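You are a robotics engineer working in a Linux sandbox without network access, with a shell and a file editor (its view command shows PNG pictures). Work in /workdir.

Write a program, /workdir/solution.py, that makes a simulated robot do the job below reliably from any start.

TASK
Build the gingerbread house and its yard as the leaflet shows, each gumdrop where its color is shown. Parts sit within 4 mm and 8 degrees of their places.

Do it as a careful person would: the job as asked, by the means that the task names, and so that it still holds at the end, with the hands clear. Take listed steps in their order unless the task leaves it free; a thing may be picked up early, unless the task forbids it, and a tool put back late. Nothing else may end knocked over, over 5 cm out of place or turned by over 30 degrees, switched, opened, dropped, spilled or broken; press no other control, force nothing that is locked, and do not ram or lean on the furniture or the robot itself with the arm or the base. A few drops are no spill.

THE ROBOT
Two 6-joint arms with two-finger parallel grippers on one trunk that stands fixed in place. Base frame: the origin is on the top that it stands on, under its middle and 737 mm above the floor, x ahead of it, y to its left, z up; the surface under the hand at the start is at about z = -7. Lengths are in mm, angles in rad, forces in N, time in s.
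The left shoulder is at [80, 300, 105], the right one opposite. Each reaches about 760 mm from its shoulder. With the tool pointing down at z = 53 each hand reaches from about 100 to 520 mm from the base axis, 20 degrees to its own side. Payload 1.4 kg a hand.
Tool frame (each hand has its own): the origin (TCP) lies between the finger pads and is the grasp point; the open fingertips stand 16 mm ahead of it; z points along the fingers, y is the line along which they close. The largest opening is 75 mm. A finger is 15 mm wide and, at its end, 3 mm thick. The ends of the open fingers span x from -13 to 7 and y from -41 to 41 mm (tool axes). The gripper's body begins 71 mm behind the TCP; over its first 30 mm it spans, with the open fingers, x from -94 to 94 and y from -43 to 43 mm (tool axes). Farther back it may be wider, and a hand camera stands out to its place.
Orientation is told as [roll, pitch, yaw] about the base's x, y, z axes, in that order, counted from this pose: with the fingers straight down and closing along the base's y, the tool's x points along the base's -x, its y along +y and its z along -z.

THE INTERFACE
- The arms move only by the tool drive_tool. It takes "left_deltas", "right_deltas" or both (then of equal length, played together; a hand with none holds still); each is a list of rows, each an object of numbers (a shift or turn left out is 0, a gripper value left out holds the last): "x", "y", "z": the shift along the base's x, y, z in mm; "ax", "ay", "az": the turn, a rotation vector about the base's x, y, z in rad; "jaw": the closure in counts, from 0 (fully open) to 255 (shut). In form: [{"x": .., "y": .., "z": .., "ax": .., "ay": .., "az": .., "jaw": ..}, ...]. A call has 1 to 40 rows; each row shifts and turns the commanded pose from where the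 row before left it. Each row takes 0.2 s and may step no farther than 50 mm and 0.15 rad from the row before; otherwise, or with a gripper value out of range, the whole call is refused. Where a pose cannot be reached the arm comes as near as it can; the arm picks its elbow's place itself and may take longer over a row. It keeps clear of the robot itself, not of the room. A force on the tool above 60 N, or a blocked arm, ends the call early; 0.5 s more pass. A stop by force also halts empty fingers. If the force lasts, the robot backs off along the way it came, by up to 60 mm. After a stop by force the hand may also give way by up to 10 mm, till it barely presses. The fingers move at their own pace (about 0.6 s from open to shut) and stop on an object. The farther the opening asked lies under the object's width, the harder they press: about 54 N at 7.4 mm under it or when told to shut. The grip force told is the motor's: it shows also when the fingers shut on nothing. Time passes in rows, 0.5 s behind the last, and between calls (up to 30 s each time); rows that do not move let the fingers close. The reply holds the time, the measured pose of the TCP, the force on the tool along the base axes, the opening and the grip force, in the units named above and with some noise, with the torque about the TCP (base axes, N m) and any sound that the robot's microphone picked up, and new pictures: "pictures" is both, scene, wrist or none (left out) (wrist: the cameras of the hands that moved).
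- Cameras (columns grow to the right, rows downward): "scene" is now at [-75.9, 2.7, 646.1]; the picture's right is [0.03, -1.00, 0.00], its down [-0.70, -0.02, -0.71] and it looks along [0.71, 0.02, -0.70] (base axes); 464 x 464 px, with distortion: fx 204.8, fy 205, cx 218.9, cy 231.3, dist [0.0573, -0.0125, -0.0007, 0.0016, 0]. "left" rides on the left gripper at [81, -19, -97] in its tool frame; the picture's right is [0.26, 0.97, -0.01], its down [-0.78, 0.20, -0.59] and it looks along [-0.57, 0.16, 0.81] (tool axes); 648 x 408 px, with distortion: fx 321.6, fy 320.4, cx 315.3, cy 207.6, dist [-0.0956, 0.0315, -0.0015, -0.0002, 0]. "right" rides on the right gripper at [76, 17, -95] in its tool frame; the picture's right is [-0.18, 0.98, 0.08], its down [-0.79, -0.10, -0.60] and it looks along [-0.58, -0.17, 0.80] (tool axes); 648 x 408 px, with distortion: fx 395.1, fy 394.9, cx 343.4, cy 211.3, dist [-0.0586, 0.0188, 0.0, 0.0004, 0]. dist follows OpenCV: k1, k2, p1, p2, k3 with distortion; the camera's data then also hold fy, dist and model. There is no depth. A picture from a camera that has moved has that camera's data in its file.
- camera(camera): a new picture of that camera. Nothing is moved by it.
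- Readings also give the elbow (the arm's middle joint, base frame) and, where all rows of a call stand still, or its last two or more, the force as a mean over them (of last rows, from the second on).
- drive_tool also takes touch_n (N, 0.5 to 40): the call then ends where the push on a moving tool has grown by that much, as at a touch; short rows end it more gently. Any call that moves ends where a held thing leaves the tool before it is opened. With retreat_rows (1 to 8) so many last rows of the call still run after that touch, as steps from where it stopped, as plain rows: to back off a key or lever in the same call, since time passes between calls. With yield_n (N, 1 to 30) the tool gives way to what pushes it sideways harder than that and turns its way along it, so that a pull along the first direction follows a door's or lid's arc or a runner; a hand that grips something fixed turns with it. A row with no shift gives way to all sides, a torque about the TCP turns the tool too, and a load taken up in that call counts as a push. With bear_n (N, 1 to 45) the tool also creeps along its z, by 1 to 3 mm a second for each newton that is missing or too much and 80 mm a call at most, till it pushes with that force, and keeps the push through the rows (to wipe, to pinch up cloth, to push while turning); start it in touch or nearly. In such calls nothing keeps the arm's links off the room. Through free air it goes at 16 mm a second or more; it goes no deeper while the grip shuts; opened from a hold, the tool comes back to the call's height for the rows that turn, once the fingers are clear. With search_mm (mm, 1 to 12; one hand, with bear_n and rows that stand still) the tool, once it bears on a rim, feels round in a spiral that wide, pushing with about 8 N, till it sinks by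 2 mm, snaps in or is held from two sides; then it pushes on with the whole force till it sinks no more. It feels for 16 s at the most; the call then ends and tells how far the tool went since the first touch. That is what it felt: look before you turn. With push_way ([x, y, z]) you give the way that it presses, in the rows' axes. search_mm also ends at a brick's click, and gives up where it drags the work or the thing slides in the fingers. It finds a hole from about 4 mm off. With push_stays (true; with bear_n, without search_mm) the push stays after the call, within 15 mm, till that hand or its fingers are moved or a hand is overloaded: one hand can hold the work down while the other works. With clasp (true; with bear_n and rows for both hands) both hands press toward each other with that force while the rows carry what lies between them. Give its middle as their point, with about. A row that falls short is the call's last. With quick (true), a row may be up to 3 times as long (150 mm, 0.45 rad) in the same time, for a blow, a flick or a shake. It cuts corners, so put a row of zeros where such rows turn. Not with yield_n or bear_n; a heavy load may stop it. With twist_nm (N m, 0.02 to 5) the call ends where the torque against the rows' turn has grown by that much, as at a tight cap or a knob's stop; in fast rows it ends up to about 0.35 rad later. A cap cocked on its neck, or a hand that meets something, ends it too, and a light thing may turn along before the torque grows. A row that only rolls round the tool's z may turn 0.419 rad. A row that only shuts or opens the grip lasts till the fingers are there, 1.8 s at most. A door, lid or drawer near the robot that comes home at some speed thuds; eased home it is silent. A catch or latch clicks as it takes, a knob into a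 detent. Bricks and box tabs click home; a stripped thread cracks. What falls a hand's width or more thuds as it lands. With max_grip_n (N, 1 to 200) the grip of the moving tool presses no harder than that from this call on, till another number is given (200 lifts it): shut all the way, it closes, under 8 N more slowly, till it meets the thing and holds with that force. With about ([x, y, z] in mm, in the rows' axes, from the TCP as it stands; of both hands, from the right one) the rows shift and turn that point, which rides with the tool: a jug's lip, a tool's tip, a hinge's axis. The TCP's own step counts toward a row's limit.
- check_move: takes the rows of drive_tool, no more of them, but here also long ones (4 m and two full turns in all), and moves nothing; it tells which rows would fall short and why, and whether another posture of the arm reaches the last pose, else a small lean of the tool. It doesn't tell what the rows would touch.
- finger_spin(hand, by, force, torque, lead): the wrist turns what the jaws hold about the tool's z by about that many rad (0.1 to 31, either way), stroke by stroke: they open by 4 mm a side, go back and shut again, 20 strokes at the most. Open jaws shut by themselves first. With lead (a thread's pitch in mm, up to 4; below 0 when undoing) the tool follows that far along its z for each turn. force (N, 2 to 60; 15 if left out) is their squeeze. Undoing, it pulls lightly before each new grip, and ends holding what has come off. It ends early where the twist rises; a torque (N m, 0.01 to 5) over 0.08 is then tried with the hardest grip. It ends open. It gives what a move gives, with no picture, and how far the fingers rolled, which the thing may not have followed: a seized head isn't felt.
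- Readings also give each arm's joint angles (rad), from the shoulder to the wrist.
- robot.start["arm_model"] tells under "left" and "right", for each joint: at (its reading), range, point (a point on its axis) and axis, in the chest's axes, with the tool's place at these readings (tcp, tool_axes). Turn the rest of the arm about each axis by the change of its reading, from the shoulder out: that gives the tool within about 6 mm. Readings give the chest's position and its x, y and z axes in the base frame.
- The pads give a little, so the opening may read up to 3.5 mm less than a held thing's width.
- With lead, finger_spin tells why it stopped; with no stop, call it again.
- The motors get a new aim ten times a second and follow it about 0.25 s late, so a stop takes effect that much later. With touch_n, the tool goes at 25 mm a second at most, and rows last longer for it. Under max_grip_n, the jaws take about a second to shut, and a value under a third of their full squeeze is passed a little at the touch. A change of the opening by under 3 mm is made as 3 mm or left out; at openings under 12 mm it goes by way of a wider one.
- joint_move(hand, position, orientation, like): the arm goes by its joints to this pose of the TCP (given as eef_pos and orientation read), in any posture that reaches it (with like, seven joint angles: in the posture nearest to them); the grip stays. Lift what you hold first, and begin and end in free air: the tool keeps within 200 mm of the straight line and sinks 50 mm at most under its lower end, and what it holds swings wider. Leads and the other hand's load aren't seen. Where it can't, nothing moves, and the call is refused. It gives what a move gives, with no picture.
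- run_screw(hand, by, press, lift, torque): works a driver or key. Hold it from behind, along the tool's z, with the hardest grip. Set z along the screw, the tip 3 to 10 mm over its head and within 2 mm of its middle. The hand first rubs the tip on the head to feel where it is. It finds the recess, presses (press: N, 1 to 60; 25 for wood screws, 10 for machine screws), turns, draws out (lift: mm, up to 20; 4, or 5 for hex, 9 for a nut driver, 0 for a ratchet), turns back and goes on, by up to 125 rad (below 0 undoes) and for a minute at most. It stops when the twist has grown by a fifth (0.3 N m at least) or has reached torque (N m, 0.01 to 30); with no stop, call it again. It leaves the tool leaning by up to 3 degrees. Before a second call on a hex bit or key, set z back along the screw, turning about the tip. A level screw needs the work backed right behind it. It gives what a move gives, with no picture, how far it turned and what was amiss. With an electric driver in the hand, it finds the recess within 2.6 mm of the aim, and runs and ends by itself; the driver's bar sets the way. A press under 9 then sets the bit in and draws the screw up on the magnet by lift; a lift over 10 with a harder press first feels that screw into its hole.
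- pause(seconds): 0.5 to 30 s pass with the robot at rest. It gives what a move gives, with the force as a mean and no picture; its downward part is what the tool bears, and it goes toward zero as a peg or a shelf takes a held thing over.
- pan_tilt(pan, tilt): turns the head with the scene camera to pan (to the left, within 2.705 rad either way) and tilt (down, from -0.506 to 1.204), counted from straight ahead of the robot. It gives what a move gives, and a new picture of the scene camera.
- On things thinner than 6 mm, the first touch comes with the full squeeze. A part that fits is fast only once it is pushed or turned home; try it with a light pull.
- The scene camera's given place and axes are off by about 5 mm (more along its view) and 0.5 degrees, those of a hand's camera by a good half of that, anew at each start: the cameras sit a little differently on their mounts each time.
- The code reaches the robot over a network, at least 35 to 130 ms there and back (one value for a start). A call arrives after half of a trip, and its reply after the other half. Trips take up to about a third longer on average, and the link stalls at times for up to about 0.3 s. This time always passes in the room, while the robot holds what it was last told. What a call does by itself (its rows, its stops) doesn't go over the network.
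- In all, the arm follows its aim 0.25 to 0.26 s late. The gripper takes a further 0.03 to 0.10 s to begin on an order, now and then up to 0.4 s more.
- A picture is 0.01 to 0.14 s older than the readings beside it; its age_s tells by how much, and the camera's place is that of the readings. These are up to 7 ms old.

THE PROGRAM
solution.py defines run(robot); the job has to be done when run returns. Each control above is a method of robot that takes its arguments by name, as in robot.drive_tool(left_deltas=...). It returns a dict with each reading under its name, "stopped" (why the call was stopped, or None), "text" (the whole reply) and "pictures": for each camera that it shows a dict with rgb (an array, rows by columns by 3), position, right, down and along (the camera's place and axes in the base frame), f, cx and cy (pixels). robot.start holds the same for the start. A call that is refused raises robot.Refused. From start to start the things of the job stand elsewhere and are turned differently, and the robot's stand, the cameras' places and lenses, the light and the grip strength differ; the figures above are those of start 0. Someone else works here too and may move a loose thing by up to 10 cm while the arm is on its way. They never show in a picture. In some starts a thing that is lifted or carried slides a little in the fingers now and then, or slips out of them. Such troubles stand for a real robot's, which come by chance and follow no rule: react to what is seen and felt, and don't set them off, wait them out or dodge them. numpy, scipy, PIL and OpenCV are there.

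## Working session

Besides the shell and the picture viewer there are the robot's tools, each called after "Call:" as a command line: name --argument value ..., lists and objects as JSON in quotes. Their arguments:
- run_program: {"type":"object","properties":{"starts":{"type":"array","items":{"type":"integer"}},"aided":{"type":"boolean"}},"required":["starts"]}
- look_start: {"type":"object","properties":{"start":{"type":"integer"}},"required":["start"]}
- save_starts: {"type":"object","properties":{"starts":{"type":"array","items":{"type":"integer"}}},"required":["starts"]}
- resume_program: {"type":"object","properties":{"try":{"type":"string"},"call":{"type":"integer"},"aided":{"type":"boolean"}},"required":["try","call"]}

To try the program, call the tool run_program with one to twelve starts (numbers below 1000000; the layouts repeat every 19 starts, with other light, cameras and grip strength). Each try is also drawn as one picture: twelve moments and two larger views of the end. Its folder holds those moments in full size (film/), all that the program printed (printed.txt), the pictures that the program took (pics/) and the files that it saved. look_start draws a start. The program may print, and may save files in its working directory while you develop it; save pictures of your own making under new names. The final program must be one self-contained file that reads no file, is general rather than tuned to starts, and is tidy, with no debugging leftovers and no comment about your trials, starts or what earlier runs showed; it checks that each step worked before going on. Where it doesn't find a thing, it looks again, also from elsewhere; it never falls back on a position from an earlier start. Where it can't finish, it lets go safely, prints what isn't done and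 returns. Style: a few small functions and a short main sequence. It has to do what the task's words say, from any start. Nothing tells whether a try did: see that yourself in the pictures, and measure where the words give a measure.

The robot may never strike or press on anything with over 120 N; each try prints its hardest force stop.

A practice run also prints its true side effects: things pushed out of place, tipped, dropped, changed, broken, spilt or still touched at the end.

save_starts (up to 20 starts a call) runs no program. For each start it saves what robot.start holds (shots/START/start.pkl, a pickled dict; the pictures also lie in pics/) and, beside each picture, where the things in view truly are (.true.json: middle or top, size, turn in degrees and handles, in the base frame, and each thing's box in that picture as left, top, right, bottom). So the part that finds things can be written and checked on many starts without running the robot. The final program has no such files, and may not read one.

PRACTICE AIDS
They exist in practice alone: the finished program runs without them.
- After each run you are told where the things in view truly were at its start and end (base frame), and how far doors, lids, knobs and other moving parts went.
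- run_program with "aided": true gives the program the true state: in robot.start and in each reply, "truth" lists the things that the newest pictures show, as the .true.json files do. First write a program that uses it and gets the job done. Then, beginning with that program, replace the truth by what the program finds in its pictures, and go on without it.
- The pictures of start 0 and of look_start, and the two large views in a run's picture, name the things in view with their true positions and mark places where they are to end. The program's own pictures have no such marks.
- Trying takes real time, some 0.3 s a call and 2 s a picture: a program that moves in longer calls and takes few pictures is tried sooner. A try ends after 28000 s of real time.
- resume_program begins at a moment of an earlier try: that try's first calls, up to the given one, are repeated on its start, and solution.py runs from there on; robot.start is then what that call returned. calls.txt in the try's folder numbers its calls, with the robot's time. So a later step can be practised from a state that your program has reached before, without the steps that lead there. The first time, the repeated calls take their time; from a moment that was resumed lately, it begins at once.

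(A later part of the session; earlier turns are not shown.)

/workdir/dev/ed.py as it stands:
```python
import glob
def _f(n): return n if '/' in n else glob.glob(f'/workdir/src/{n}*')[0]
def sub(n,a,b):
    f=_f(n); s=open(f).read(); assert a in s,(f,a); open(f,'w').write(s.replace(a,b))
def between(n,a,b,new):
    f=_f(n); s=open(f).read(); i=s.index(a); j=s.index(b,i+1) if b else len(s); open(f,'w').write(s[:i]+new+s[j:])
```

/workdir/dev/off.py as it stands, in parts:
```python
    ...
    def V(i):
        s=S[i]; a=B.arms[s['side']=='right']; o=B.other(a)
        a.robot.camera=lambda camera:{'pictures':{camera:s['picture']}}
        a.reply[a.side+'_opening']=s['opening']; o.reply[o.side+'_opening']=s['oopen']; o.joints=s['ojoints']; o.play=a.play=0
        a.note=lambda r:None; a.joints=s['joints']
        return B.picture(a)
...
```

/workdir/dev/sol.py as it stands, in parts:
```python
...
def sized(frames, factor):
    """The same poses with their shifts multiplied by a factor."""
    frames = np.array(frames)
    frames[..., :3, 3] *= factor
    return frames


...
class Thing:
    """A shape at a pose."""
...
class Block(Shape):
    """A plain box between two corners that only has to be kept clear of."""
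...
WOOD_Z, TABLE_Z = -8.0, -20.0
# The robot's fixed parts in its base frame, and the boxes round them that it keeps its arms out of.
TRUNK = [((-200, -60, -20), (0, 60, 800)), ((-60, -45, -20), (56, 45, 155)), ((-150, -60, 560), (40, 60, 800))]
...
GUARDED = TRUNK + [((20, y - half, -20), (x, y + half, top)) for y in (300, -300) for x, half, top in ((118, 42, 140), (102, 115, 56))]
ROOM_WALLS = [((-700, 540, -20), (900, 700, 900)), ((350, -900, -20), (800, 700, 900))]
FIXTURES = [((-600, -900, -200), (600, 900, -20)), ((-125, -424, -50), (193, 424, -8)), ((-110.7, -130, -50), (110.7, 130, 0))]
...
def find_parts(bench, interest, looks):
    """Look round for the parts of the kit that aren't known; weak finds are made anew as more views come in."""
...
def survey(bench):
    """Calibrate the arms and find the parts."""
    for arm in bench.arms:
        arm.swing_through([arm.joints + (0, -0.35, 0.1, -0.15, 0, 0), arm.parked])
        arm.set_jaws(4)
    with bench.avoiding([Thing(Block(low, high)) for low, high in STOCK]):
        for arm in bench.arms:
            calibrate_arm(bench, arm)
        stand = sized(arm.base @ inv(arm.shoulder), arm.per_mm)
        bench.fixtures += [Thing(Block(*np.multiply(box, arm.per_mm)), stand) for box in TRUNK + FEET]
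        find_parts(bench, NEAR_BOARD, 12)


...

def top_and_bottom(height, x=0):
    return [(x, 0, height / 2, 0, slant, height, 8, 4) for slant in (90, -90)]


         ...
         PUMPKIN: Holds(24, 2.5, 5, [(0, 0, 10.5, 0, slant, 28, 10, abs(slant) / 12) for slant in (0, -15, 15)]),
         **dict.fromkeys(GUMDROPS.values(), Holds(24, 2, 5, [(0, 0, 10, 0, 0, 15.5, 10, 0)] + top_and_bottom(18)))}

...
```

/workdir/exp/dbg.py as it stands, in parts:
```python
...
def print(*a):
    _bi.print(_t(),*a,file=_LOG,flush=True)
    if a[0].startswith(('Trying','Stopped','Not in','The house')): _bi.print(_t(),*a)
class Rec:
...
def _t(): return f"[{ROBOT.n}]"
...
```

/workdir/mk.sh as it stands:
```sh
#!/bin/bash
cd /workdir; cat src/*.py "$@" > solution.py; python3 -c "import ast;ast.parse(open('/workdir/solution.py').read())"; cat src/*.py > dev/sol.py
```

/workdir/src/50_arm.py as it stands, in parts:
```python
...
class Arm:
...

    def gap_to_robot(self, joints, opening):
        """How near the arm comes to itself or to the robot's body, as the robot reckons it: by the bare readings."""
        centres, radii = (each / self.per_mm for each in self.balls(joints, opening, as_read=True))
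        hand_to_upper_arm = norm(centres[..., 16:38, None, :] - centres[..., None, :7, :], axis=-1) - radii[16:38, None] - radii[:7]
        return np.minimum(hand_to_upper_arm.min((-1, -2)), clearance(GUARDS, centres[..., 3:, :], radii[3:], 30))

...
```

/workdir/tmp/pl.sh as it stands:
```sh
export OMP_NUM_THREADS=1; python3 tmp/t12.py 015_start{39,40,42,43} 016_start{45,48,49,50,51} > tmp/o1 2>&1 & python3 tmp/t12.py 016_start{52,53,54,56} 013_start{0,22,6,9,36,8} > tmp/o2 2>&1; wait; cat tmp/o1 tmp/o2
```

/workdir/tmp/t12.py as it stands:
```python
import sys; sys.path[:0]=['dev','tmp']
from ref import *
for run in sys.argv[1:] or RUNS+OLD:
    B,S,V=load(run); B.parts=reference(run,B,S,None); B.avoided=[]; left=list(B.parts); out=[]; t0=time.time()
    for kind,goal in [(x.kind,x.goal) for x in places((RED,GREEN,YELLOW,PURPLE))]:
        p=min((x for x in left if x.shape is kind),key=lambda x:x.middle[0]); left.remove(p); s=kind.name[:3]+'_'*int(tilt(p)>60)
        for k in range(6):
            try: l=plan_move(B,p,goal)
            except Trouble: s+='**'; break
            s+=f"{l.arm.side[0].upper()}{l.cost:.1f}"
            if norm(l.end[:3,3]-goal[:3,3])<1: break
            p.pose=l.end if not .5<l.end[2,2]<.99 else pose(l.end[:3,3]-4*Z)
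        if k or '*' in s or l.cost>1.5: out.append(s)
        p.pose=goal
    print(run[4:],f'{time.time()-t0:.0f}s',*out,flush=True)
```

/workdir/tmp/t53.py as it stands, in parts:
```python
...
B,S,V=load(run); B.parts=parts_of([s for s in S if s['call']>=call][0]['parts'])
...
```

```bash
cd /workdir && PYTHONPATH=dev python3 - <<'E'
from ed import *
between('35',"# The robot's fixed",'ROOM_WALLS','''# The robot's trunk and an arm's foot, and the boxes in the base frame that the robot keeps its arms out of.
TRUNK = np.array([((-200, -60, -20), (0, 60, 800)), ((-60, -45, -20), (56, 45, 155)), ((-150, -60, 560), (40, 60, 800))])
FOOT = np.array([((20, -35, -20), (95, 35, 140)), ((20, -110, -20), (99, 110, 1))])
GUARDED = [*TRUNK] + [((20, y - half, -20), (x, y + half, top)) for y in (300, -300) for x, half, top in ((118, 42, 140), (102, 115, 56))]
''')
between('65','        stand = sized(','        find_parts(bench, NEAR','''            bench.fixtures += arm.stand()
''')
sub('50','''    def gap_to_robot(''','''    def stand(self):
        """The trunk and this arm's foot."""
        frame = sized(self.base @ inv(self.shoulder), self.per_mm)
        return [Thing(Block(*box * self.per_mm), frame) for box in (*TRUNK, *FOOT + self.shoulder[1, 3] * Y)]

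    def gap_to_robot(''')
between('/workdir/dev/off.py','    B.D=D','    def V(','''    B.D=D; B.fixtures += B.arms[0].stand()+B.arms[1].stand()
''')
sub('70','''def top_and_bottom(height, x=0):
    return [(x, 0, height / 2, 0, slant, height, 8, 4) for slant in (90, -90)]''','''def top_and_bottom(height, x=0, slant=90):
    return [(x, 0, height / 2, 0, side * slant, height, 8, 8.5 - slant / 20) for side in (1, -1)]''')
sub('70',''' + top_and_bottom(18)''',''' + top_and_bottom(18) + top_and_bottom(19, slant=72)''')
E
./mk.sh exp/dbg.py; export OMP_NUM_THREADS=1; sed -i '/^import collections/,/print(a.side,len(s.things)/d' tmp/t53.py; python3 tmp/t53.py 034_start3 699 green 14 -157,-266 2>&1| tail -5;  timeout 450 bash tmp/pl.sh
```

```text
right reach 1467 261 184 lifts 25.0 25.0
  start 49 1.1937377520312666
  both 1.1937377520312666 0.6561432095219735
right 6.565146539167934 15.5 [   0.43    0.77    0.47  148.69    0.26    0.39   -0.88 -142.79   -0.87    0.5    -0.03    0.24]
120.96993207931519
Still running in the background as job /tmp/bash_jobs.1000/f19843f9d2a0 (pid 9790).
```

```bash
cd /workdir && cat tmp/o1 tmp/o2; pgrep -af t12.py
```

```text
start39 27s ridR2.4 treL0.6R0.5 redR2.4
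start40 27s walR1.8 ridR2.3 treL0.7R0.4 redR2.3 greR1.6
start42 27s ridR2.7 treL0.1R0.3 pumR1.6 redR2.2 greR2.2
start43 54s walR1.8 ridR2.5 treL0.2R0.3 redR2.5 gre_R1.7R2.0 yelR1.7
start45 185s walR1.7 walL1.5 ridR2.4 treL0.5R0.3 redR1.9 gre_R1.5R1.6R1.8
start52 35s walL1.5 ridR2.4 treL0.3R0.5 redR1.8 greR1.7
start53 180s ridR2.4 treL0.4R0.3 red_R1.5L1.9 greR1.9 yel_R2.1L2.1L1.1
start54 46s walL1.7 ridR2.5 treL0.2R0.3 pumR2.8 redR3.5 greR1.7
start56 28s walR1.7 ridR2.4 treL0.2R0.2 redR2.5 greR1.8
start0 79s ridR2.8 treL0.3R0.6 pumR1.5 redR0.8L2.5 greR2.2 yel_R1.7L1.4
```

```bash
cd /workdir && PYTHONPATH=dev python3 - <<'E'
from ed import *
sub('70',''' + top_and_bottom(18) + top_and_bottom(19, slant=72)''',''' + top_and_bottom(18.5, slant=74)''')
sub('/workdir/exp/dbg.py','''    if a[0].startswith(('Trying','Stopped','Not in','The house')): _bi.print(_t(),*a)''','''    if a[0].startswith(('Trying','Stopped','Not in','The house')) and a not in _SEEN: _bi.print(_t(),*a); _SEEN.append(a)
_SEEN=[]''')
E
./mk.sh exp/dbg.py
```

```text
(no output)
```

Call:
run_program --starts '[53,1,2,3,5,7]' --aided true

```text
start 53: the program ran to its end; ended at 2633 s after 1253 calls; force stops 0; side effects: ginger yellow broken; picture: runs/036_start53/film.png
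truly, at the start (base frame, mm): gingerbread gable middle [342.0, 237.0, 60.0], turned 92.0 degrees; gingerbread wall middle [226.0, 221.0, 38.0], turned 91.0 degrees; gingerbread fence middle [382.0, 339.0, 22.0], turned 84.0 degrees; gingerbread roof middle [248.0, -241.0, 24.0], turned 79.0 degrees; gingerbread gable middle [405.0, 231.0, 60.0], turned 86.0 degrees; gingerbread wall middle [293.0, 221.0, 38.0], turned 91.0 degrees; gingerbread fence middle [406.0, 359.0, 22.0], turned 84.0 degrees; gingerbread tree middle [307.0, 354.0, 41.0], turned 82.0 degrees; gingerbread roof middle [337.0, -231.0, 24.0], turned 90.0 degrees; chocolate ridge middle [414.0, -243.0, 19.0], turned 100.0 degrees; wafer chimney middle [459.0, -180.0, 27.0], turned -161.0 degrees; green gumdrop middle [176.0, -255.0, 15.0], turned -75.0 degrees; purple gumdrop middle [364.0, -453.0, 4.0], turned 156.0 degrees; marzipan pumpkin middle [435.0, -401.0, 19.0], turned 143.0 degrees; pastry work board middle [324.0, -11.0, 7.0], turned -89.0 degrees; iced cake board middle [290.0, -11.0, 14.0], turned -89.0 degrees
truly, at the end (base frame, mm): gingerbread gable middle [279.0, -10.0, 68.0], turned 90.0 degrees; gingerbread wall middle [319.0, 28.0, 46.0], turned -180.0 degrees; gingerbread fence middle [201.0, 67.0, 29.0], turned -89.0 degrees; gingerbread tree middle [321.0, -111.0, 49.0], turned -89.0 degrees; gingerbread roof middle [320.0, -50.0, 97.0], turned 0.0 degrees; gingerbread gable middle [360.0, -10.0, 68.0], turned 91.0 degrees; gingerbread wall middle [320.0, -50.0, 46.0], turned -180.0 degrees; gingerbread fence middle [203.0, -92.0, 29.0], turned -89.0 degrees; gingerbread tree middle [319.0, 90.0, 49.0], turned -90.0 degrees; gingerbread roof middle [322.0, 29.0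, 97.0], turned -180.0 degrees; chocolate ridge middle [320.0, -10.0, 115.0], turned -180.0 degrees; wafer chimney middle [321.0, -9.0, 129.0], turned -126.0 degrees; yellow gumdrop middle [204.0, 5.0, 23.0], turned -3.0 degrees; purple gumdrop middle [206.0, -31.0, 23.0], turned 41.0 degrees; marzipan pumpkin middle [248.0, -90.0, 27.0], turned -15.0 degrees; iced cake board middle [291.0, -11.0, 14.0], turned -90.0 degrees
[572] Trying again: the right arm has no free way.
[940] Trying again: the fingers missed the yellow gumdrop.
[1253] The house and its yard are built.

start 1: the program ran to its end; ended at 2352 s after 974 calls; force stops 0; side effects: none; picture: runs/036_start1/film.png
truly, at the start (base frame, mm): gingerbread gable middle [362.0, 262.0, 58.0], turned 89.0 degrees; gingerbread wall middle [203.0, 265.0, 36.0], turned 86.0 degrees; gingerbread fence middle [365.0, 402.0, 19.0], turned 87.0 degrees; gingerbread roof middle [222.0, -194.0, 21.0], turned 82.0 degrees; gingerbread gable middle [411.0, 241.0, 58.0], turned 84.0 degrees; gingerbread wall middle [293.0, 264.0, 36.0], turned 89.0 degrees; gingerbread fence middle [434.0, 382.0, 19.0], turned 89.0 degrees; gingerbread roof middle [301.0, -223.0, 21.0], turned 89.0 degrees; chocolate ridge middle [400.0, -203.0, 16.0], turned -129.0 degrees; wafer chimney middle [463.0, -243.0, 24.0], turned -76.0 degrees; green gumdrop middle [462.0, -337.0, 12.0], turned 150.0 degrees; yellow gumdrop middle [153.0, -206.0, 12.0], turned 3.0 degrees; purple gumdrop middle [276.0, -380.0, 12.0], turned -44.0 degrees; marzipan pumpkin middle [403.0, -407.0, 16.0], turned 63.0 degrees; pastry work board middle [318.0, 24.0, 3.0], turned -91.0 degrees; iced cake board middle [283.0, 25.0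, 11.0], turned -91.0 degrees
truly, at the end (base frame, mm): gingerbread gable middle [272.0, 25.0, 66.0], turned 89.0 degrees; gingerbread wall middle [314.0, 64.0, 44.0], turned 179.0 degrees; gingerbread fence middle [194.0, 108.0, 27.0], turned -91.0 degrees; gingerbread tree middle [484.0, -70.0, 5.0], turned -167.0 degrees; gingerbread roof middle [315.0, 65.0, 96.0], turned 179.0 degrees; gingerbread gable middle [355.0, 24.0, 66.0], turned 89.0 degrees; gingerbread wall middle [312.0, -16.0, 44.0], turned 179.0 degrees; gingerbread fence middle [190.0, -56.0, 27.0], turned 89.0 degrees; gingerbread tree middle [314.0, 128.0, 47.0], turned -91.0 degrees; gingerbread roof middle [313.0, -16.0, 96.0], turned -1.0 degrees; chocolate ridge middle [314.0, 25.0, 115.0], turned 179.0 degrees; wafer chimney middle [314.0, 25.0, 129.0], turned -41.0 degrees; red gumdrop middle [187.0, -361.0, 12.0], turned 45.0 degrees; green gumdrop middle [462.0, -337.0, 12.0], turned 150.0 degrees; yellow gumdrop middle [153.0, -206.0, 12.0], turned 3.0 degrees; purple gumdrop middle [276.0, -380.0, 12.0], turned -44.0 degrees
[637] Trying again: the tree isn't where it was.
[730] Trying again: the left hand doesn't get to its place.
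[780] Trying again: no hand can take the tree to its place.
[973] Stopped: the tree doesn't get to its place.
[974] Not in place: tree, pumpkin, red gumdrop, green gumdrop, yellow gumdrop, purple gumdrop.

start 2: the program ran to its end; ended at 1712 s after 893 calls; force stops 0; side effects: none; picture: runs/036_start2/film.png
truly, at the start (base frame, mm): gingerbread gable middle [391.0, 214.0, 61.0], turned 94.0 degrees; gingerbread wall middle [276.0, 208.0, 39.0], turned 84.0 degrees; gingerbread fence middle [360.0, 370.0, 22.0], turned 87.0 degrees; gingerbread tree middle [222.0, 358.0, 41.0], turned 97.0 degrees; gingerbread roof middle [268.0, -263.0, 24.0], turned 76.0 degrees; gingerbread gable middle [444.0, 224.0, 61.0], turned 98.0 degrees; gingerbread wall middle [320.0, 227.0, 39.0], turned 93.0 degrees; gingerbread fence middle [438.0, 376.0, 22.0], turned 93.0 degrees; gingerbread tree middle [291.0, 350.0, 41.0], turned 75.0 degrees; gingerbread roof middle [367.0, -259.0, 24.0], turned 99.0 degrees; chocolate ridge middle [454.0, -236.0, 19.0], turned -87.0 degrees; wafer chimney middle [481.0, -382.0, 27.0], turned -117.0 degrees; red gumdrop middle [493.0, -420.0, 15.0], turned 36.0 degrees; purple gumdrop middle [504.0, -258.0, 15.0], turned 19.0 degrees; marzipan pumpkin middle [242.0, -338.0, 19.0], turned 169.0 degrees; iced cake board middle [328.0, -10.0, 14.0], turned -87.0 degrees
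truly, at the end (base frame, mm): gingerbread gable middle [399.0, -6.0, 69.0], turned 93.0 degrees; gingerbread wall middle [359.0, -49.0, 46.0], turned 3.0 degrees; gingerbread fence middle [233.0, 65.0, 30.0], turned -87.0 degrees; gingerbread tree middle [364.0, -111.0, 49.0], turned -87.0 degrees; gingerbread roof middle [359.0, -49.0, 99.0], turned 3.0 degrees; gingerbread gable middle [316.0, -11.0, 69.0], turned 93.0 degrees; gingerbread wall middle [355.0, 31.0, 46.0], turned -177.0 degrees; gingerbread fence middle [241.0, -96.0, 30.0], turned -87.0 degrees; gingerbread tree middle [352.0, 94.0, 49.0], turned -87.0 degrees; gingerbread roof middle [356.0, 31.0, 99.0], turned -177.0 degrees; chocolate ridge middle [357.0, -9.0, 117.0], turned -177.0 degrees; wafer chimney middle [357.0, -9.0, 131.0], turned -58.0 degrees; red gumdrop middle [278.0, 7.0, 23.0], turned 112.0 degrees; green gumdrop middle [280.0, -33.0, 23.0], turned 54.0 degrees; yellow gumdrop middle [240.0, 5.0, 23.0], turned -112.0 degrees; purple gumdrop middle [243.0, -34.0, 23.0], turned 59.0 degrees
[893] The house and its yard are built.

start 3: the program ran to its end; ended at 1898 s after 900 calls; force stops 0; side effects: none; picture: runs/036_start3/film.png
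truly, at the start (base frame, mm): gingerbread gable middle [369.0, 129.0, 59.0], turned 74.0 degrees; gingerbread wall middle [257.0, 138.0, 36.0], turned 85.0 degrees; gingerbread fence middle [407.0, 273.0, 20.0], turned 86.0 degrees; gingerbread tree middle [250.0, 285.0, 39.0], turned 99.0 degrees; gingerbread roof middle [219.0, -345.0, 22.0], turned 84.0 degrees; gingerbread gable middle [464.0, 121.0, 59.0], turned 85.0 degrees; gingerbread wall middle [326.0, 132.0, 36.0], turned 85.0 degrees; gingerbread fence middle [451.0, 272.0, 20.0], turned 97.0 degrees; gingerbread tree middle [314.0, 253.0, 39.0], turned 97.0 degrees; gingerbread roof middle [297.0, -351.0, 22.0], turned 86.0 degrees; chocolate ridge middle [383.0, -327.0, 17.0], turned 74.0 degrees; wafer chimney middle [161.0, -491.0, 25.0], turned 3.0 degrees; red gumdrop middle [158.0, -461.0, 13.0], turned -49.0 degrees; purple gumdrop middle [420.0, -482.0, 13.0], turned -32.0 degrees; pastry work board middle [336.0, -107.0, 4.0], turned -95.0 degrees; iced cake board middle [301.0, -104.0, 12.0], turned -95.0 degrees
truly, at the end (base frame, mm): gingerbread gable middle [373.0, -110.0, 67.0], turned 85.0 degrees; gingerbread wall middle [334.0, -66.0, 44.0], turned -5.0 degrees; gingerbread fence middle [217.0, -16.0, 27.0], turned 85.0 degrees; gingerbread tree middle [322.0, -210.0, 47.0], turned 85.0 degrees; gingerbread roof middle [328.0, -147.0, 97.0], turned 175.0 degrees; gingerbread gable middle [290.0, -103.0, 67.0], turned 85.0 degrees; gingerbread wall middle [329.0, -146.0, 44.0], turned -5.0 degrees; gingerbread fence middle [204.0, -179.0, 27.0], turned 85.0 degrees; gingerbread tree middle [340.0, -4.0, 47.0], turned 85.0 degrees; gingerbread roof middle [335.0, -66.0, 97.0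], turned 175.0 degrees; chocolate ridge middle [331.0, -107.0, 115.0], turned -5.0 degrees; wafer chimney middle [332.0, -107.0, 129.0], turned 107.0 degrees; red gumdrop middle [254.0, -80.0, 21.0], turned 72.0 degrees; green gumdrop middle [250.0, -120.0, 21.0], turned 121.0 degrees; yellow gumdrop middle [216.0, -77.0, 21.0], turned -108.0 degrees; purple gumdrop middle [213.0, -117.0, 21.0], turned 131.0 degrees
[313] Trying again: no hand can take the roof to its place.
[727] Trying again: the right hand doesn't get to its place.
[900] The house and its yard are built.

start 5: the program ran to its end; ended at 2039 s after 1095 calls; force stops 0; side effects: none; picture: runs/036_start5/film.png
truly, at the start (base frame, mm): gingerbread gable middle [410.0, 200.0, 62.0], turned 93.0 degrees; gingerbread wall middle [279.0, 193.0, 41.0], turned 93.0 degrees; gingerbread fence middle [401.0, 345.0, 25.0], turned 95.0 degrees; gingerbread tree middle [294.0, 324.0, 44.0], turned -99.0 degrees; gingerbread roof middle [303.0, -260.0, 27.0], turned -85.0 degrees; gingerbread gable middle [462.0, 199.0, 62.0], turned 96.0 degrees; gingerbread wall middle [345.0, 196.0, 41.0], turned 93.0 degrees; gingerbread fence middle [453.0, 332.0, 25.0], turned 98.0 degrees; gingerbread tree middle [337.0, 327.0, 44.0], turned 93.0 degrees; gingerbread roof middle [380.0, -262.0, 27.0], turned 98.0 degrees; chocolate ridge middle [478.0, -243.0, 23.0], turned 87.0 degrees; wafer chimney middle [511.0, -288.0, 30.0], turned -120.0 degrees; yellow gumdrop middle [541.0, -103.0, 19.0], turned 178.0 degrees; purple gumdrop middle [501.0, -169.0, 19.0], turned -57.0 degrees; marzipan pumpkin middle [439.0, -344.0, 23.0], turned -20.0 degrees; iced cake board middle [352.0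, -28.0, 18.0], turned -87.0 degrees
truly, at the end (base frame, mm): gingerbread gable middle [420.0, -23.0, 69.0], turned 93.0 degrees; gingerbread wall middle [383.0, -63.0, 48.0], turned 3.0 degrees; gingerbread fence middle [263.0, 45.0, 33.0], turned 93.0 degrees; gingerbread tree middle [386.0, -122.0, 51.0], turned -87.0 degrees; gingerbread roof middle [383.0, -63.0, 98.0], turned -177.0 degrees; gingerbread gable middle [341.0, -28.0, 69.0], turned 93.0 degrees; gingerbread wall middle [379.0, 11.0, 48.0], turned -177.0 degrees; gingerbread fence middle [271.0, -108.0, 33.0], turned 93.0 degrees; gingerbread tree middle [375.0, 70.0, 51.0], turned -87.0 degrees; gingerbread roof middle [380.0, 13.0, 98.0], turned -177.0 degrees; chocolate ridge middle [381.0, -25.0, 115.0], turned 3.0 degrees; wafer chimney middle [382.0, -25.0, 128.0], turned -78.0 degrees; yellow gumdrop middle [270.0, -13.0, 26.0], turned -106.0 degrees; marzipan pumpkin middle [315.0, -106.0, 30.0], turned 14.0 degrees; iced cake board middle [352.0, -28.0, 18.0], turned -87.0 degrees; pastry work board middle [385.0, -26.0, 11.0], turned -87.0 degrees
[207] Trying again: the left hand doesn't get to its place.
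[1095] The house and its yard are built.

start 7: the program ran to its end; ended at 3674 s after 1609 calls; force stops 0; side effects: none; picture: runs/036_start7/film.png
truly, at the start (base frame, mm): gingerbread gable middle [388.0, 158.0, 63.0], turned 85.0 degrees; gingerbread wall middle [285.0, 166.0, 41.0], turned 81.0 degrees; gingerbread fence middle [390.0, 306.0, 25.0], turned 100.0 degrees; gingerbread tree middle [262.0, 339.0, 44.0], turned 87.0 degrees; gingerbread roof middle [254.0, -271.0, 27.0], turned 89.0 degrees; gingerbread gable middle [491.0, 160.0, 63.0], turned 95.0 degrees; gingerbread wall middle [320.0, 169.0, 41.0], turned 90.0 degrees; gingerbread fence middle [459.0, 310.0, 25.0], turned 73.0 degrees; gingerbread tree middle [344.0, 309.0, 44.0], turned 87.0 degrees; gingerbread roof middle [344.0, -294.0, 27.0], turned 91.0 degrees; chocolate ridge middle [431.0, -284.0, 22.0], turned 82.0 degrees; wafer chimney middle [188.0, -329.0, 30.0], turned 130.0 degrees; red gumdrop middle [480.0, -445.0, 18.0], turned -43.0 degrees; yellow gumdrop middle [402.0, -467.0, 18.0], turned -4.0 degrees; purple gumdrop middle [361.0, -379.0, 18.0], turned 143.0 degrees; marzipan pumpkin middle [294.0, -407.0, 22.0], turned 162.0 degrees
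truly, at the end (base frame, mm): gingerbread gable middle [388.0, -65.0, 71.0], turned 87.0 degrees; gingerbread wall middle [350.0, -24.0, 49.0], turned 177.0 degrees; gingerbread fence middle [232.0, 23.0, 33.0], turned 87.0 degrees; gingerbread tree middle [341.0, -165.0, 52.0], turned 87.0 degrees; gingerbread roof middle [351.0, -23.0, 101.0], turned 177.0 degrees; gingerbread gable middle [306.0, -61.0, 71.0], turned 87.0 degrees; gingerbread wall middle [345.0, -103.0, 49.0], turned -3.0 degrees; gingerbread fence middle [223.0, -137.0, 33.0], turned -93.0 degrees; gingerbread tree middle [353.0, 37.0, 52.0], turned -93.0 degrees; gingerbread roof middle [343.0, -103.0, 101.0], turned 177.0 degrees; chocolate ridge middle [348.0, -63.0, 119.0], turned -3.0 degrees; wafer chimney middle [348.0, -64.0, 133.0], turned 157.0 degrees; red gumdrop middle [270.0, -40.0, 26.0], turned -97.0 degrees; green gumdrop middle [267.0, -79.0, 26.0], turned 21.0 degrees; yellow gumdrop middle [232.0, -38.0, 26.0], turned -142.0 degrees; purple gumdrop middle [230.0, -77.0, 26.0], turned 48.0 degrees
[536] Trying again: no hand can take the chimney to its place.
[594] Trying again: the fingers missed the ridge.
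[1609] The house and its yard are built.
```

```bash
cd /workdir && ls && wc -l src/* && ls runs | tail -30 && cat mk.sh && cat exp/dbg.py
```

```text
dev
exp
mk.sh
old
pics
runs
shots
solution.py
src
start0
tmp
   27 src/00_head.py
  140 src/10_geom.py
  222 src/15_shape.py
  101 src/20_view.py
   85 src/30_cake.py
   65 src/35_kit.py
   87 src/40_fit.py
  151 src/45_find.py
  284 src/50_arm.py
  128 src/60_bench.py
  205 src/65_survey.py
  163 src/70_plan.py
   15 src/75_goals.py
  157 src/80_handle.py
   94 src/90_main.py
 1924 total
028_start45
028_start48
028_start50
029_start45
030_start22
030_start43
030_start48
030_start50
031_start43
031_start50
031_start53
031_start6
032_start0
032_start45
032_start53
032_start9
033_start53
034_start1
034_start2
034_start3
034_start4
034_start53
034_start9
035_start0
036_start1
036_start2
036_start3
036_start5
036_start53
036_start7
#!/bin/bash
cd /workdir; cat src/*.py "$@" > solution.py; python3 -c "import ast;ast.parse(open('/workdir/solution.py').read())"; cat src/*.py > dev/sol.py


import pickle as _pk, time as _time, builtins as _bi, traceback as _tb
_LOG=open('log.txt','w')
def print(*a):
    _bi.print(_t(),*a,file=_LOG,flush=True)
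    if a[0].startswith(('Trying','Stopped','Not in','The house')) and a not in _SEEN: _bi.print(_t(),*a); _SEEN.append(a)
_SEEN=[]
class Rec:
    def __init__(s, robot): s._r=robot; s.start=s.last=robot.start; s.Refused=robot.Refused; s.n=0; s.tr=[]
    def __getattr__(s,name):
        def f(**kw):
            s.last=r=getattr(s._r,name)(**kw); s.n+=1
            s.tr.append((name,TAG[0],{k:v for k,v in kw.items() if 'deltas' not in k},{k:v for k,v in r.items() if k not in('pictures','truth')}))
            for l in r['text'].split('\n'):
                if 'sound' in l.lower() or 'thud' in l: print('  SOUND',l[:150])
            return r
        return f
np.set_printoptions(precision=1,suppress=True,linewidth=170)
SHOTS=[]; TAG=['cake']; BENCH=None; ROBOT=None
def _t(): return f"[{ROBOT.n}]"
def fmt(s): return '('+' '.join(f'{x:.1f}' for x in s[:3])+' | '+' '.join(f'{x:.1f}' for x in np.degrees(s[3:]))+')'
def _tilt(f): return np.degrees(np.arccos(np.clip(f[2,2],-1,1)))
def _wrap(name,tag=None,after=None):
    f=globals()[name]
    def g(*a,**k):
        old=TAG[0]
        if tag: TAG[0]=tag(*a) if callable(tag) else tag
        try: r=f(*a,**k)
        finally: TAG[0]=old
        if after: after(r,*a)
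        return r
    globals()[name]=g
def _meth(cls,name,after):
    f=getattr(cls,name)
    def g(*a,**k):
        r=f(*a,**k); after(r,*a); return r
    setattr(cls,name,g)
_wrap('find_parts','survey',lambda r,b,*a:print('FOUND',len(b.parts),'pictures',len(SHOTS),b.parts[-1].shape.name,b.parts[-1].middle))
_wrap('read_leaflet','leaflet',lambda r,b:print('leaflet',r))
_wrap('inspect',lambda b,p,*a:'inspect '+p.shape.name)
_wrap('refind',None,lambda r,p,*a:print('INSPECT',p.shape.name,r.middle,'moved %.1f tilt %.0f q%.2f m%.2f'%(norm(r.middle-p.middle),_tilt(r.pose),r.fit.quality,r.match)))
_wrap('follow_cake','follow'); _wrap('cake_shift',None,lambda r,v,*a:print('cake',v.arm.side[0],'q%.2f'%r[0],fmt(r[1]),'trim',*[fmt(a.trimmed) for a in BENCH.arms])); _meth(Bench,'rebase',lambda r,b,s:print('REBASE',fmt(twist(s))))
_wrap('review','check'); _wrap('take',lambda b,p,*a:'take '+p.shape.name); _wrap('put',lambda b,a,*r:'put '+a.held.shape.name)
_wrap('plan_move',None,lambda l,b,p,g:print('  PLAN',l.arm.side,'cost %.1f'%l.cost,'to',l.end[:3,3],'hold',l.hold[:3,3],'tilts %.0f %.0f'%(180-_tilt(p.pose@l.hold),180-_tilt(l.end@l.hold))))
def _sits(r,p,g):
    o=inv(g)@p.pose; d=p.middle-carry(g,p.shape.middle)[0]
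    if norm(d)<30: print('  SITS',p.shape.name,r,d,'tilt %.1f yaw %.1f'%(_tilt(o),np.degrees(np.arctan(o[1,0]/o[0,0]))))
_wrap('sits',None,_sits)
def _b(r,s,*a):
    global BENCH
    BENCH=s
_meth(Bench,'__init__',_b)
def _p(v,arm):
    r=ROBOT.last; o=BENCH.other(arm)
    SHOTS.append(dict(tag=TAG[0],call=ROBOT.n,side=arm.side,picture=r['pictures'][arm.side],pose=v.pose,opening=arm.opening,truth=r.get('truth'),joints=v.joints,ojoints=o.true_joints,oopen=o.opening,parts=[(p.shape.name,p.pose) for p in BENCH.parts]))
    v.index=len(SHOTS)-1
_meth(Arm,'picture',_p)
_meth(Arm,'send',lambda ok,arm,*a: ok and print('  STOP',arm.side,arm.reply['stopped'],[l[:230] for l in arm.reply['text'].split('\n') if not l.startswith(('left_','right_','chest','head','time','truth')) and 'joints allow' not in l]))
_sq=Arm.squeeze
def _s(arm,w,f):
    n=ROBOT.n; r=_sq(arm,w,f); print('   grip',r,'w%.1f'%(w/arm.per_mm),*['%.1f/%.1f'%(t[3][arm.side+'_opening'],t[3][arm.side+'_grip_force']) for t in ROBOT.tr[n::2]]); return r
Arm.squeeze=_s
FITS=[]; QUIET=[0]
def _show(t,s,frame,word):
    print('  ',word,len(s.views),fmt(step_between(frame,t.pose)),f'q{t.fit.quality:.2f} m{t.match:.2f}')
    for v in s.views: SHOTS[v.index].update(pose=v.pose,found=(t.shape.name,t.pose))
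def _j(t,s,frame,*a):
    if QUIET[0]: FITS.append((t,s))
    elif TAG[0].startswith(('take','put','check')): _show(t,s,frame,'judge')
_meth(Search,'judge',_j)
_mg=refit_grip
def refit_grip(s,tool,frame,*a):
    QUIET[0]=1; r=_mg(s,tool,frame,*a); QUIET[0]=0; FITS.clear(); _show(r,s,frame,'held'); return r
_lower=lower
def lower(arm,end,*a):
    f=arm.follow; out=[]
    def g(p,**k):
        r=f(p,**k); out.append(('W' if len(p)>=8 else '')+'%.1f,%.1f,%.1f'%tuple(step_between(end,arm.held.pose)[:3])+'/%.0f'%arm.reply[arm.side+'_wrist_force'][2]); return r
    arm.follow=g
    try: return _lower(arm,end,*a)
    finally: del arm.follow; print('   lower',*out)
_run=run
def run(robot):
    global ROBOT
    ROBOT=Rec(robot)
    try: globals().get('main',_run)(ROBOT)
    except Exception: print('CRASH',_tb.format_exc()); _bi.print('CRASH')
    finally:
        print('END pictures',len(SHOTS),'cpu',round(_time.process_time()),'time',ROBOT.tr[-1][3].get('time'))
        _pk.dump((SHOTS,robot.start,[(a.shared,a.own,a.sightings) for a in BENCH.arms],[(a.cast,a.backdrop) for a in BENCH.arms],[(p.shape.name,p.pose) for p in BENCH.parts],ROBOT.tr),open('shots.pkl','wb'))
```

```bash
cd /workdir && cat src/80_handle.py src/90_main.py
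```

```text
# ---------------------------------------------------------------- taking and putting

def take(bench, part, leg):
    """Grip a part as the leg tells, and lift it."""
    arm = leg.arm
    bench.park(bench.other(arm))
    arm.set_jaws(leg.opening)
    bench.travel(arm, arm.joints_for(backed_off(arm, part.pose @ leg.hold)))
    arm.settle(backed_off(arm, part.pose @ leg.hold) @ pose(4 * Z), 1.5)
    view = bench.picture(arm)
    view.slack = 0.5
    found = Search(part.shape, [view], bench.others(part)).judge(part.pose, (1.5, 1.5, 0.4, 0.003, 0.003, 0.02))
    if not found.likely or norm(found.middle - part.middle) > 5:
        raise Trouble(f"the {part.shape.name} isn't where it was")
    part.pose = found.pose
    try:
        for short, tolerance in ((18, 3), (10, 3), (3, 1.5), (0, 0.7)):
            arm.settle(part.pose @ leg.hold @ pose(-short * Z), tolerance)
        arm.relieve()
        if not arm.squeeze(leg.width, HOLDS[part.shape].force):
            raise Trouble(f"the fingers missed the {part.shape.name}")
        arm.held, arm.grip, arm.width = part, inv(leg.hold), leg.width
        arm.settle(sized(leg.lifts[0], 0.5) @ part.pose @ leg.hold, 8)
    except Trouble:
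        let_go(arm, leg.opening)
        raise
    arm.slide_to(leg.lifts[0] @ found.pose @ leg.hold, 6)


def let_go(arm, opening):
    arm.held = None
    arm.set_jaws(opening)
    arm.slide_to(backed_off(arm, arm.tool), 6)


def close_search(bench, part, watchers):
    return Search(part.shape, [located(bench, bench.picture(arm)) for arm in watchers], bench.others(part))


def refit_grip(search, tool, frame, flat):
    """The best fit for a held part, which may have slid or turned between the pads."""
    def unpinched(frames):
        return barred(search.shape.distance(carry(inv(frames) @ tool, PADS[:, :3])).min(-1) > 1)

    def demerit(fit):
        change = norm(twist(inv(pads) @ fit.pose @ inv(frame) @ pads) * np.repeat((0.005, 0.6), 3))
        return unpinched(fit.pose) + change - fit.fit.quality - 0.3 * max(fit.match, 0)

    pads, askew = tool @ pose(9 * Z), 0.002 if flat else 0.03
    down = np.outer((0, 4, 8), -tool[2, :3] * (1, 0, 1))
    slips = pose(RANDOM.normal(0, (6, 0, 6), (1500, 3)), RANDOM.normal(0, 0.25 * Y, (1500, 3)) * RANDOM.integers(2, size=(1500, 1)))
    frames = pads @ np.r_[pose(down), slips] @ inv(pads) @ frame
    rated = frames[np.argsort(unpinched(frames) - search.rate(frames, 300)[0])[:4]]
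    return min((search.judge(start, (3, 1.5, 3, askew, 0.04, askew), pads) for start in [*frames[:3], *rated]), key=demerit)


def measure_grip(bench, arm, watchers):
    """Correct the pose of the held part, which gives a little in the grip, if the cameras can make it out."""
    give = inv(arm.grip) @ np.diag([1, np.clip(arm.opening * arm.per_mm / arm.width, 0.92, 1), 1, 1]) @ arm.grip
    found = refit_grip(close_search(bench, arm.held, watchers), arm.tool, arm.held.pose @ give, arm.width < 8)
    if found.likely:
        arm.held.pose = found.pose @ inv(give)
        arm.grip = inv(arm.tool) @ arm.held.pose


def post_watcher(bench, arm, end):
    """Bring the other hand's camera to where it sees the part go to its end; gives the arms that can see it."""
    watcher, part = bench.other(arm), Thing(arm.held.shape, pose(15 * Z) @ end)
    tool = end @ inv(arm.grip)
    postures = np.r_[[arm.joints], arm.joints_for(np.array([tool, backed_off(arm, tool)]))]
    own_way = unit(part.middle - (tool @ arm.mount)[:3, 3])
    dislike = (hiddenness(part, bench.others(arm.held) + [arm.as_thing(joints) for joints in postures[:2]])
               + 2 * (WAYS @ own_way) ** 2 + 2 * abs(WAYS[:, 2] + 0.65))
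    for swell in (1.4, 1.9):
        with suppress(Trouble):
            with bench.avoiding([arm.as_thing(joints, swell) for joints in postures]):
                joints = bench.viewpoint(watcher, part.middle, 170 + 1.3 * norm(part.shape.high - part.shape.middle), dislike)
            bench.travel(watcher, joints)
            if "other arm" not in arm.robot.check_move(**{arm.side + "_deltas": arm.rows_for(postures)[0]})["text"]:
                return [arm, watcher]
    bench.park(watcher)
    return [arm]


def lower(arm, end):
    """Lower the held part to its end, and wiggle it where it catches; True if it got there."""
    def height():
        return arm.held.pose[2, 3] - end[2, 3]

    seat, wiggles, slack = end @ inv(arm.grip), [1.0, 2.0], 7 if ground(end[:3, 3]) < 0 else 2.8
    for _ in range(25):
        aim = max(height() - 4, -1.5)
        arm.slide_to(pose(aim * Z) @ seat, 3)
        if height() < 0.3 or aim + 1.5 < height() < slack:
            return True
        if height() < aim + 1.5:
            arm.trim(0.2)
        elif height() > aim + 2.8:
            if not wiggles:
                break
            angles = np.linspace(0, 2 * np.pi, 9)
            arm.follow(arm.joints_for(pose(table(wiggles.pop(0) * np.c_[np.cos(angles), np.sin(angles)], aim)) @ seat))
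    return False


def least_rise(arm, tool, opening, things, most):
    """The least lift of the tool that lets the fingers move clear of the things, between the grip and an opening."""
    lifts = pose(np.linspace(0 * Z, most * Z, 7))
    joints = arm.joints_for(lifts @ tool)[:, None].repeat(4, 1)
    return lifts[clearance(things, *arm.balls(joints, np.linspace(arm.width - 1, opening, 4)), 3.5).min(1).argmax()]


def release(bench, arm, opening, watchers):
    """Let go of the held part; True if it is then seen. If it has clung to a finger, it is held again."""
    part = arm.held
    let_go(arm, opening)
    found = close_search(bench, part, watchers).judge(part.pose, SETTLED)
    part.pose = found.pose
    if found.fit.quality < 0.4:
        arm.slide_to(least_rise(arm, pose(-3 * Z) @ arm.tool, opening, [part], 24) @ arm.tool)
        if arm.squeeze(arm.width, HOLDS[part.shape].force):
            arm.held = part
    return found.likely


def put(bench, arm, end, lift, opening):
    """Set the held part down at a pose, under the eyes of both cameras; True if it is then seen there."""
    part = arm.held
    hover = pose((HOLDS[part.shape].entry + 3) * Z) @ end
    bench.park(bench.other(arm))
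    bench.travel(arm, arm.joints_for(lift @ end @ inv(arm.grip)))
    watchers = post_watcher(bench, arm, end)
    for _ in range(8):
        measure_grip(bench, arm, watchers)
        aligned = norm(step_between(part.pose, hover)[:3]) < 1.5
        arm.settle(hover @ inv(arm.grip))
        if aligned:
            if lower(arm, least_rise(arm, end @ inv(arm.grip), opening, bench.cake, 3) @ end):
                seen = release(bench, arm, opening, watchers)
                if not arm.held:
                    return seen
            arm.settle(hover @ inv(arm.grip))
    raise Trouble(f"the {part.shape.name} doesn't go into its place")


def set_aside(bench, arm):
    """Set the held part down on a free spot, just as it is held."""
    part = arm.held
    bench.park(bench.other(arm))
    for stage in stages(bench, part) @ grounded(part.shape, part.pose):
        joints, margins = arm.reach(pose(np.outer((4, 30), Z)) @ stage @ inv(arm.grip))
        if margins.min() > 0.1 and bench.gaps(arm, joints).min() > 0:
            bench.travel(arm, joints[1])
            lower(arm, stage)
            return let_go(arm, arm.opening + 10)


# ---------------------------------------------------------------- the job

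BEARS = {GABLE: (WALL, ROOF, RIDGE), WALL: (ROOF,), RIDGE: (CHIMNEY,)}


def sits(part, goal):
    """Whether a part is well at its goal, in one of its symmetric turns."""
    off = inv(goal) @ part.pose
    cosines = [off[2, 2]] + [abs(off[0, 0])] * (len(HOLDS[part.shape].symmetries) == 2)
    return norm(carry(off, part.shape.middle) - part.shape.middle) < 3.3 and min(cosines) > np.cos(np.radians(7))


def spare_part(bench, place, plan):
    """The nearest of the loose parts that fit a place."""
    spare = [part for part in bench.parts if part.shape is place.kind and all(part is not each.part for each in plan)]
    return min(spare, key=lambda each: norm(each.middle - place.goal[:3, 3]), default=None)


def advance(bench, place, part):
    """Take a part one leg toward its place; True once it is seen to sit there."""
    follow_cake(bench, -1 if part and part.middle[1] < 0 else 1)
    if part is None:
        find_parts(bench, NEAR_BOARD, 6)
    elif place.tries % 5 == 0 or not inspect(bench, part):
        look_again(bench, part)
    elif sits(part, place.goal):
        return True
    else:
        leg = plan_move(bench, part, place.goal)
        take(bench, part, leg)
        return put(bench, leg.arm, leg.end, leg.lifts[1], leg.opening) and sits(part, place.goal)
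    return False


def clear_hands(bench):
    """Set down what a hand still holds, and take both hands away."""
    for arm in sorted(bench.arms * 3, key=lambda each: not each.held):
        with suppress(Trouble):
            if arm.held:
                set_aside(bench, arm)
            bench.park(arm)


def review(bench, plan):
    """Look the work over; a part that doesn't sit any more is loose again, unless it bears another one."""
    views, filled = [], [place for place in plan if place.part]
    with suppress(Trouble):
        follow_cake(bench, 1)
    for point in grid([-60], (70, -70), [20]).repeat(2, 0) + np.outer((0, 90, 0, 90), X):
        with suppress(Trouble):
            views.append(located(bench, overview(bench, point, views)))
    for place in filled:
        found = Search(place.kind, views, bench.others(place.part)).judge(place.part.pose, SETTLED)
        if not (found.likely and sits(found, place.goal)):
            with suppress(Trouble):
                place.done = inspect(bench, place.part) and sits(place.part, place.goal)
        if not place.done and not any(each.kind in BEARS.get(place.kind, ()) for each in filled):
            place.part = None


def build(bench, plan):
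    """Fill the places in their order, and look the work over after each mishap and at the end."""
    while place := next((each for each in plan if not each.part), None):
        place.tries += 1
        if place.tries > 16 or any(arm.held for arm in bench.arms):
            raise Trouble(f"the {place.kind.name} doesn't get to its place")
        part = spare_part(bench, place, plan)
        try:
            place.done = advance(bench, place, part)
        except Trouble as trouble:
            print(f"Trying again: {trouble}.")
            for arm in bench.arms:
                arm.failed.append(arm.meant)
            clear_hands(bench)
            review(bench, plan)
        if place.done:
            place.part = part
            for arm in bench.arms:
                arm.failed.clear()
            if all(each.part for each in plan):
                review(bench, plan)


def run(robot):
    bench, plan = Bench(robot), places(GUMDROPS)
    try:
        survey(bench)
        plan = places(read_leaflet(bench))
        build(bench, plan)
    except (Trouble, robot.Refused) as trouble:
        print(f"Stopped: {trouble}.")
    clear_hands(bench)
    missing = [place.kind.name for place in plan if not place.done]
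    print("Not in place: " + ", ".join(missing) + "." if missing else "The house and its yard are built.")
```

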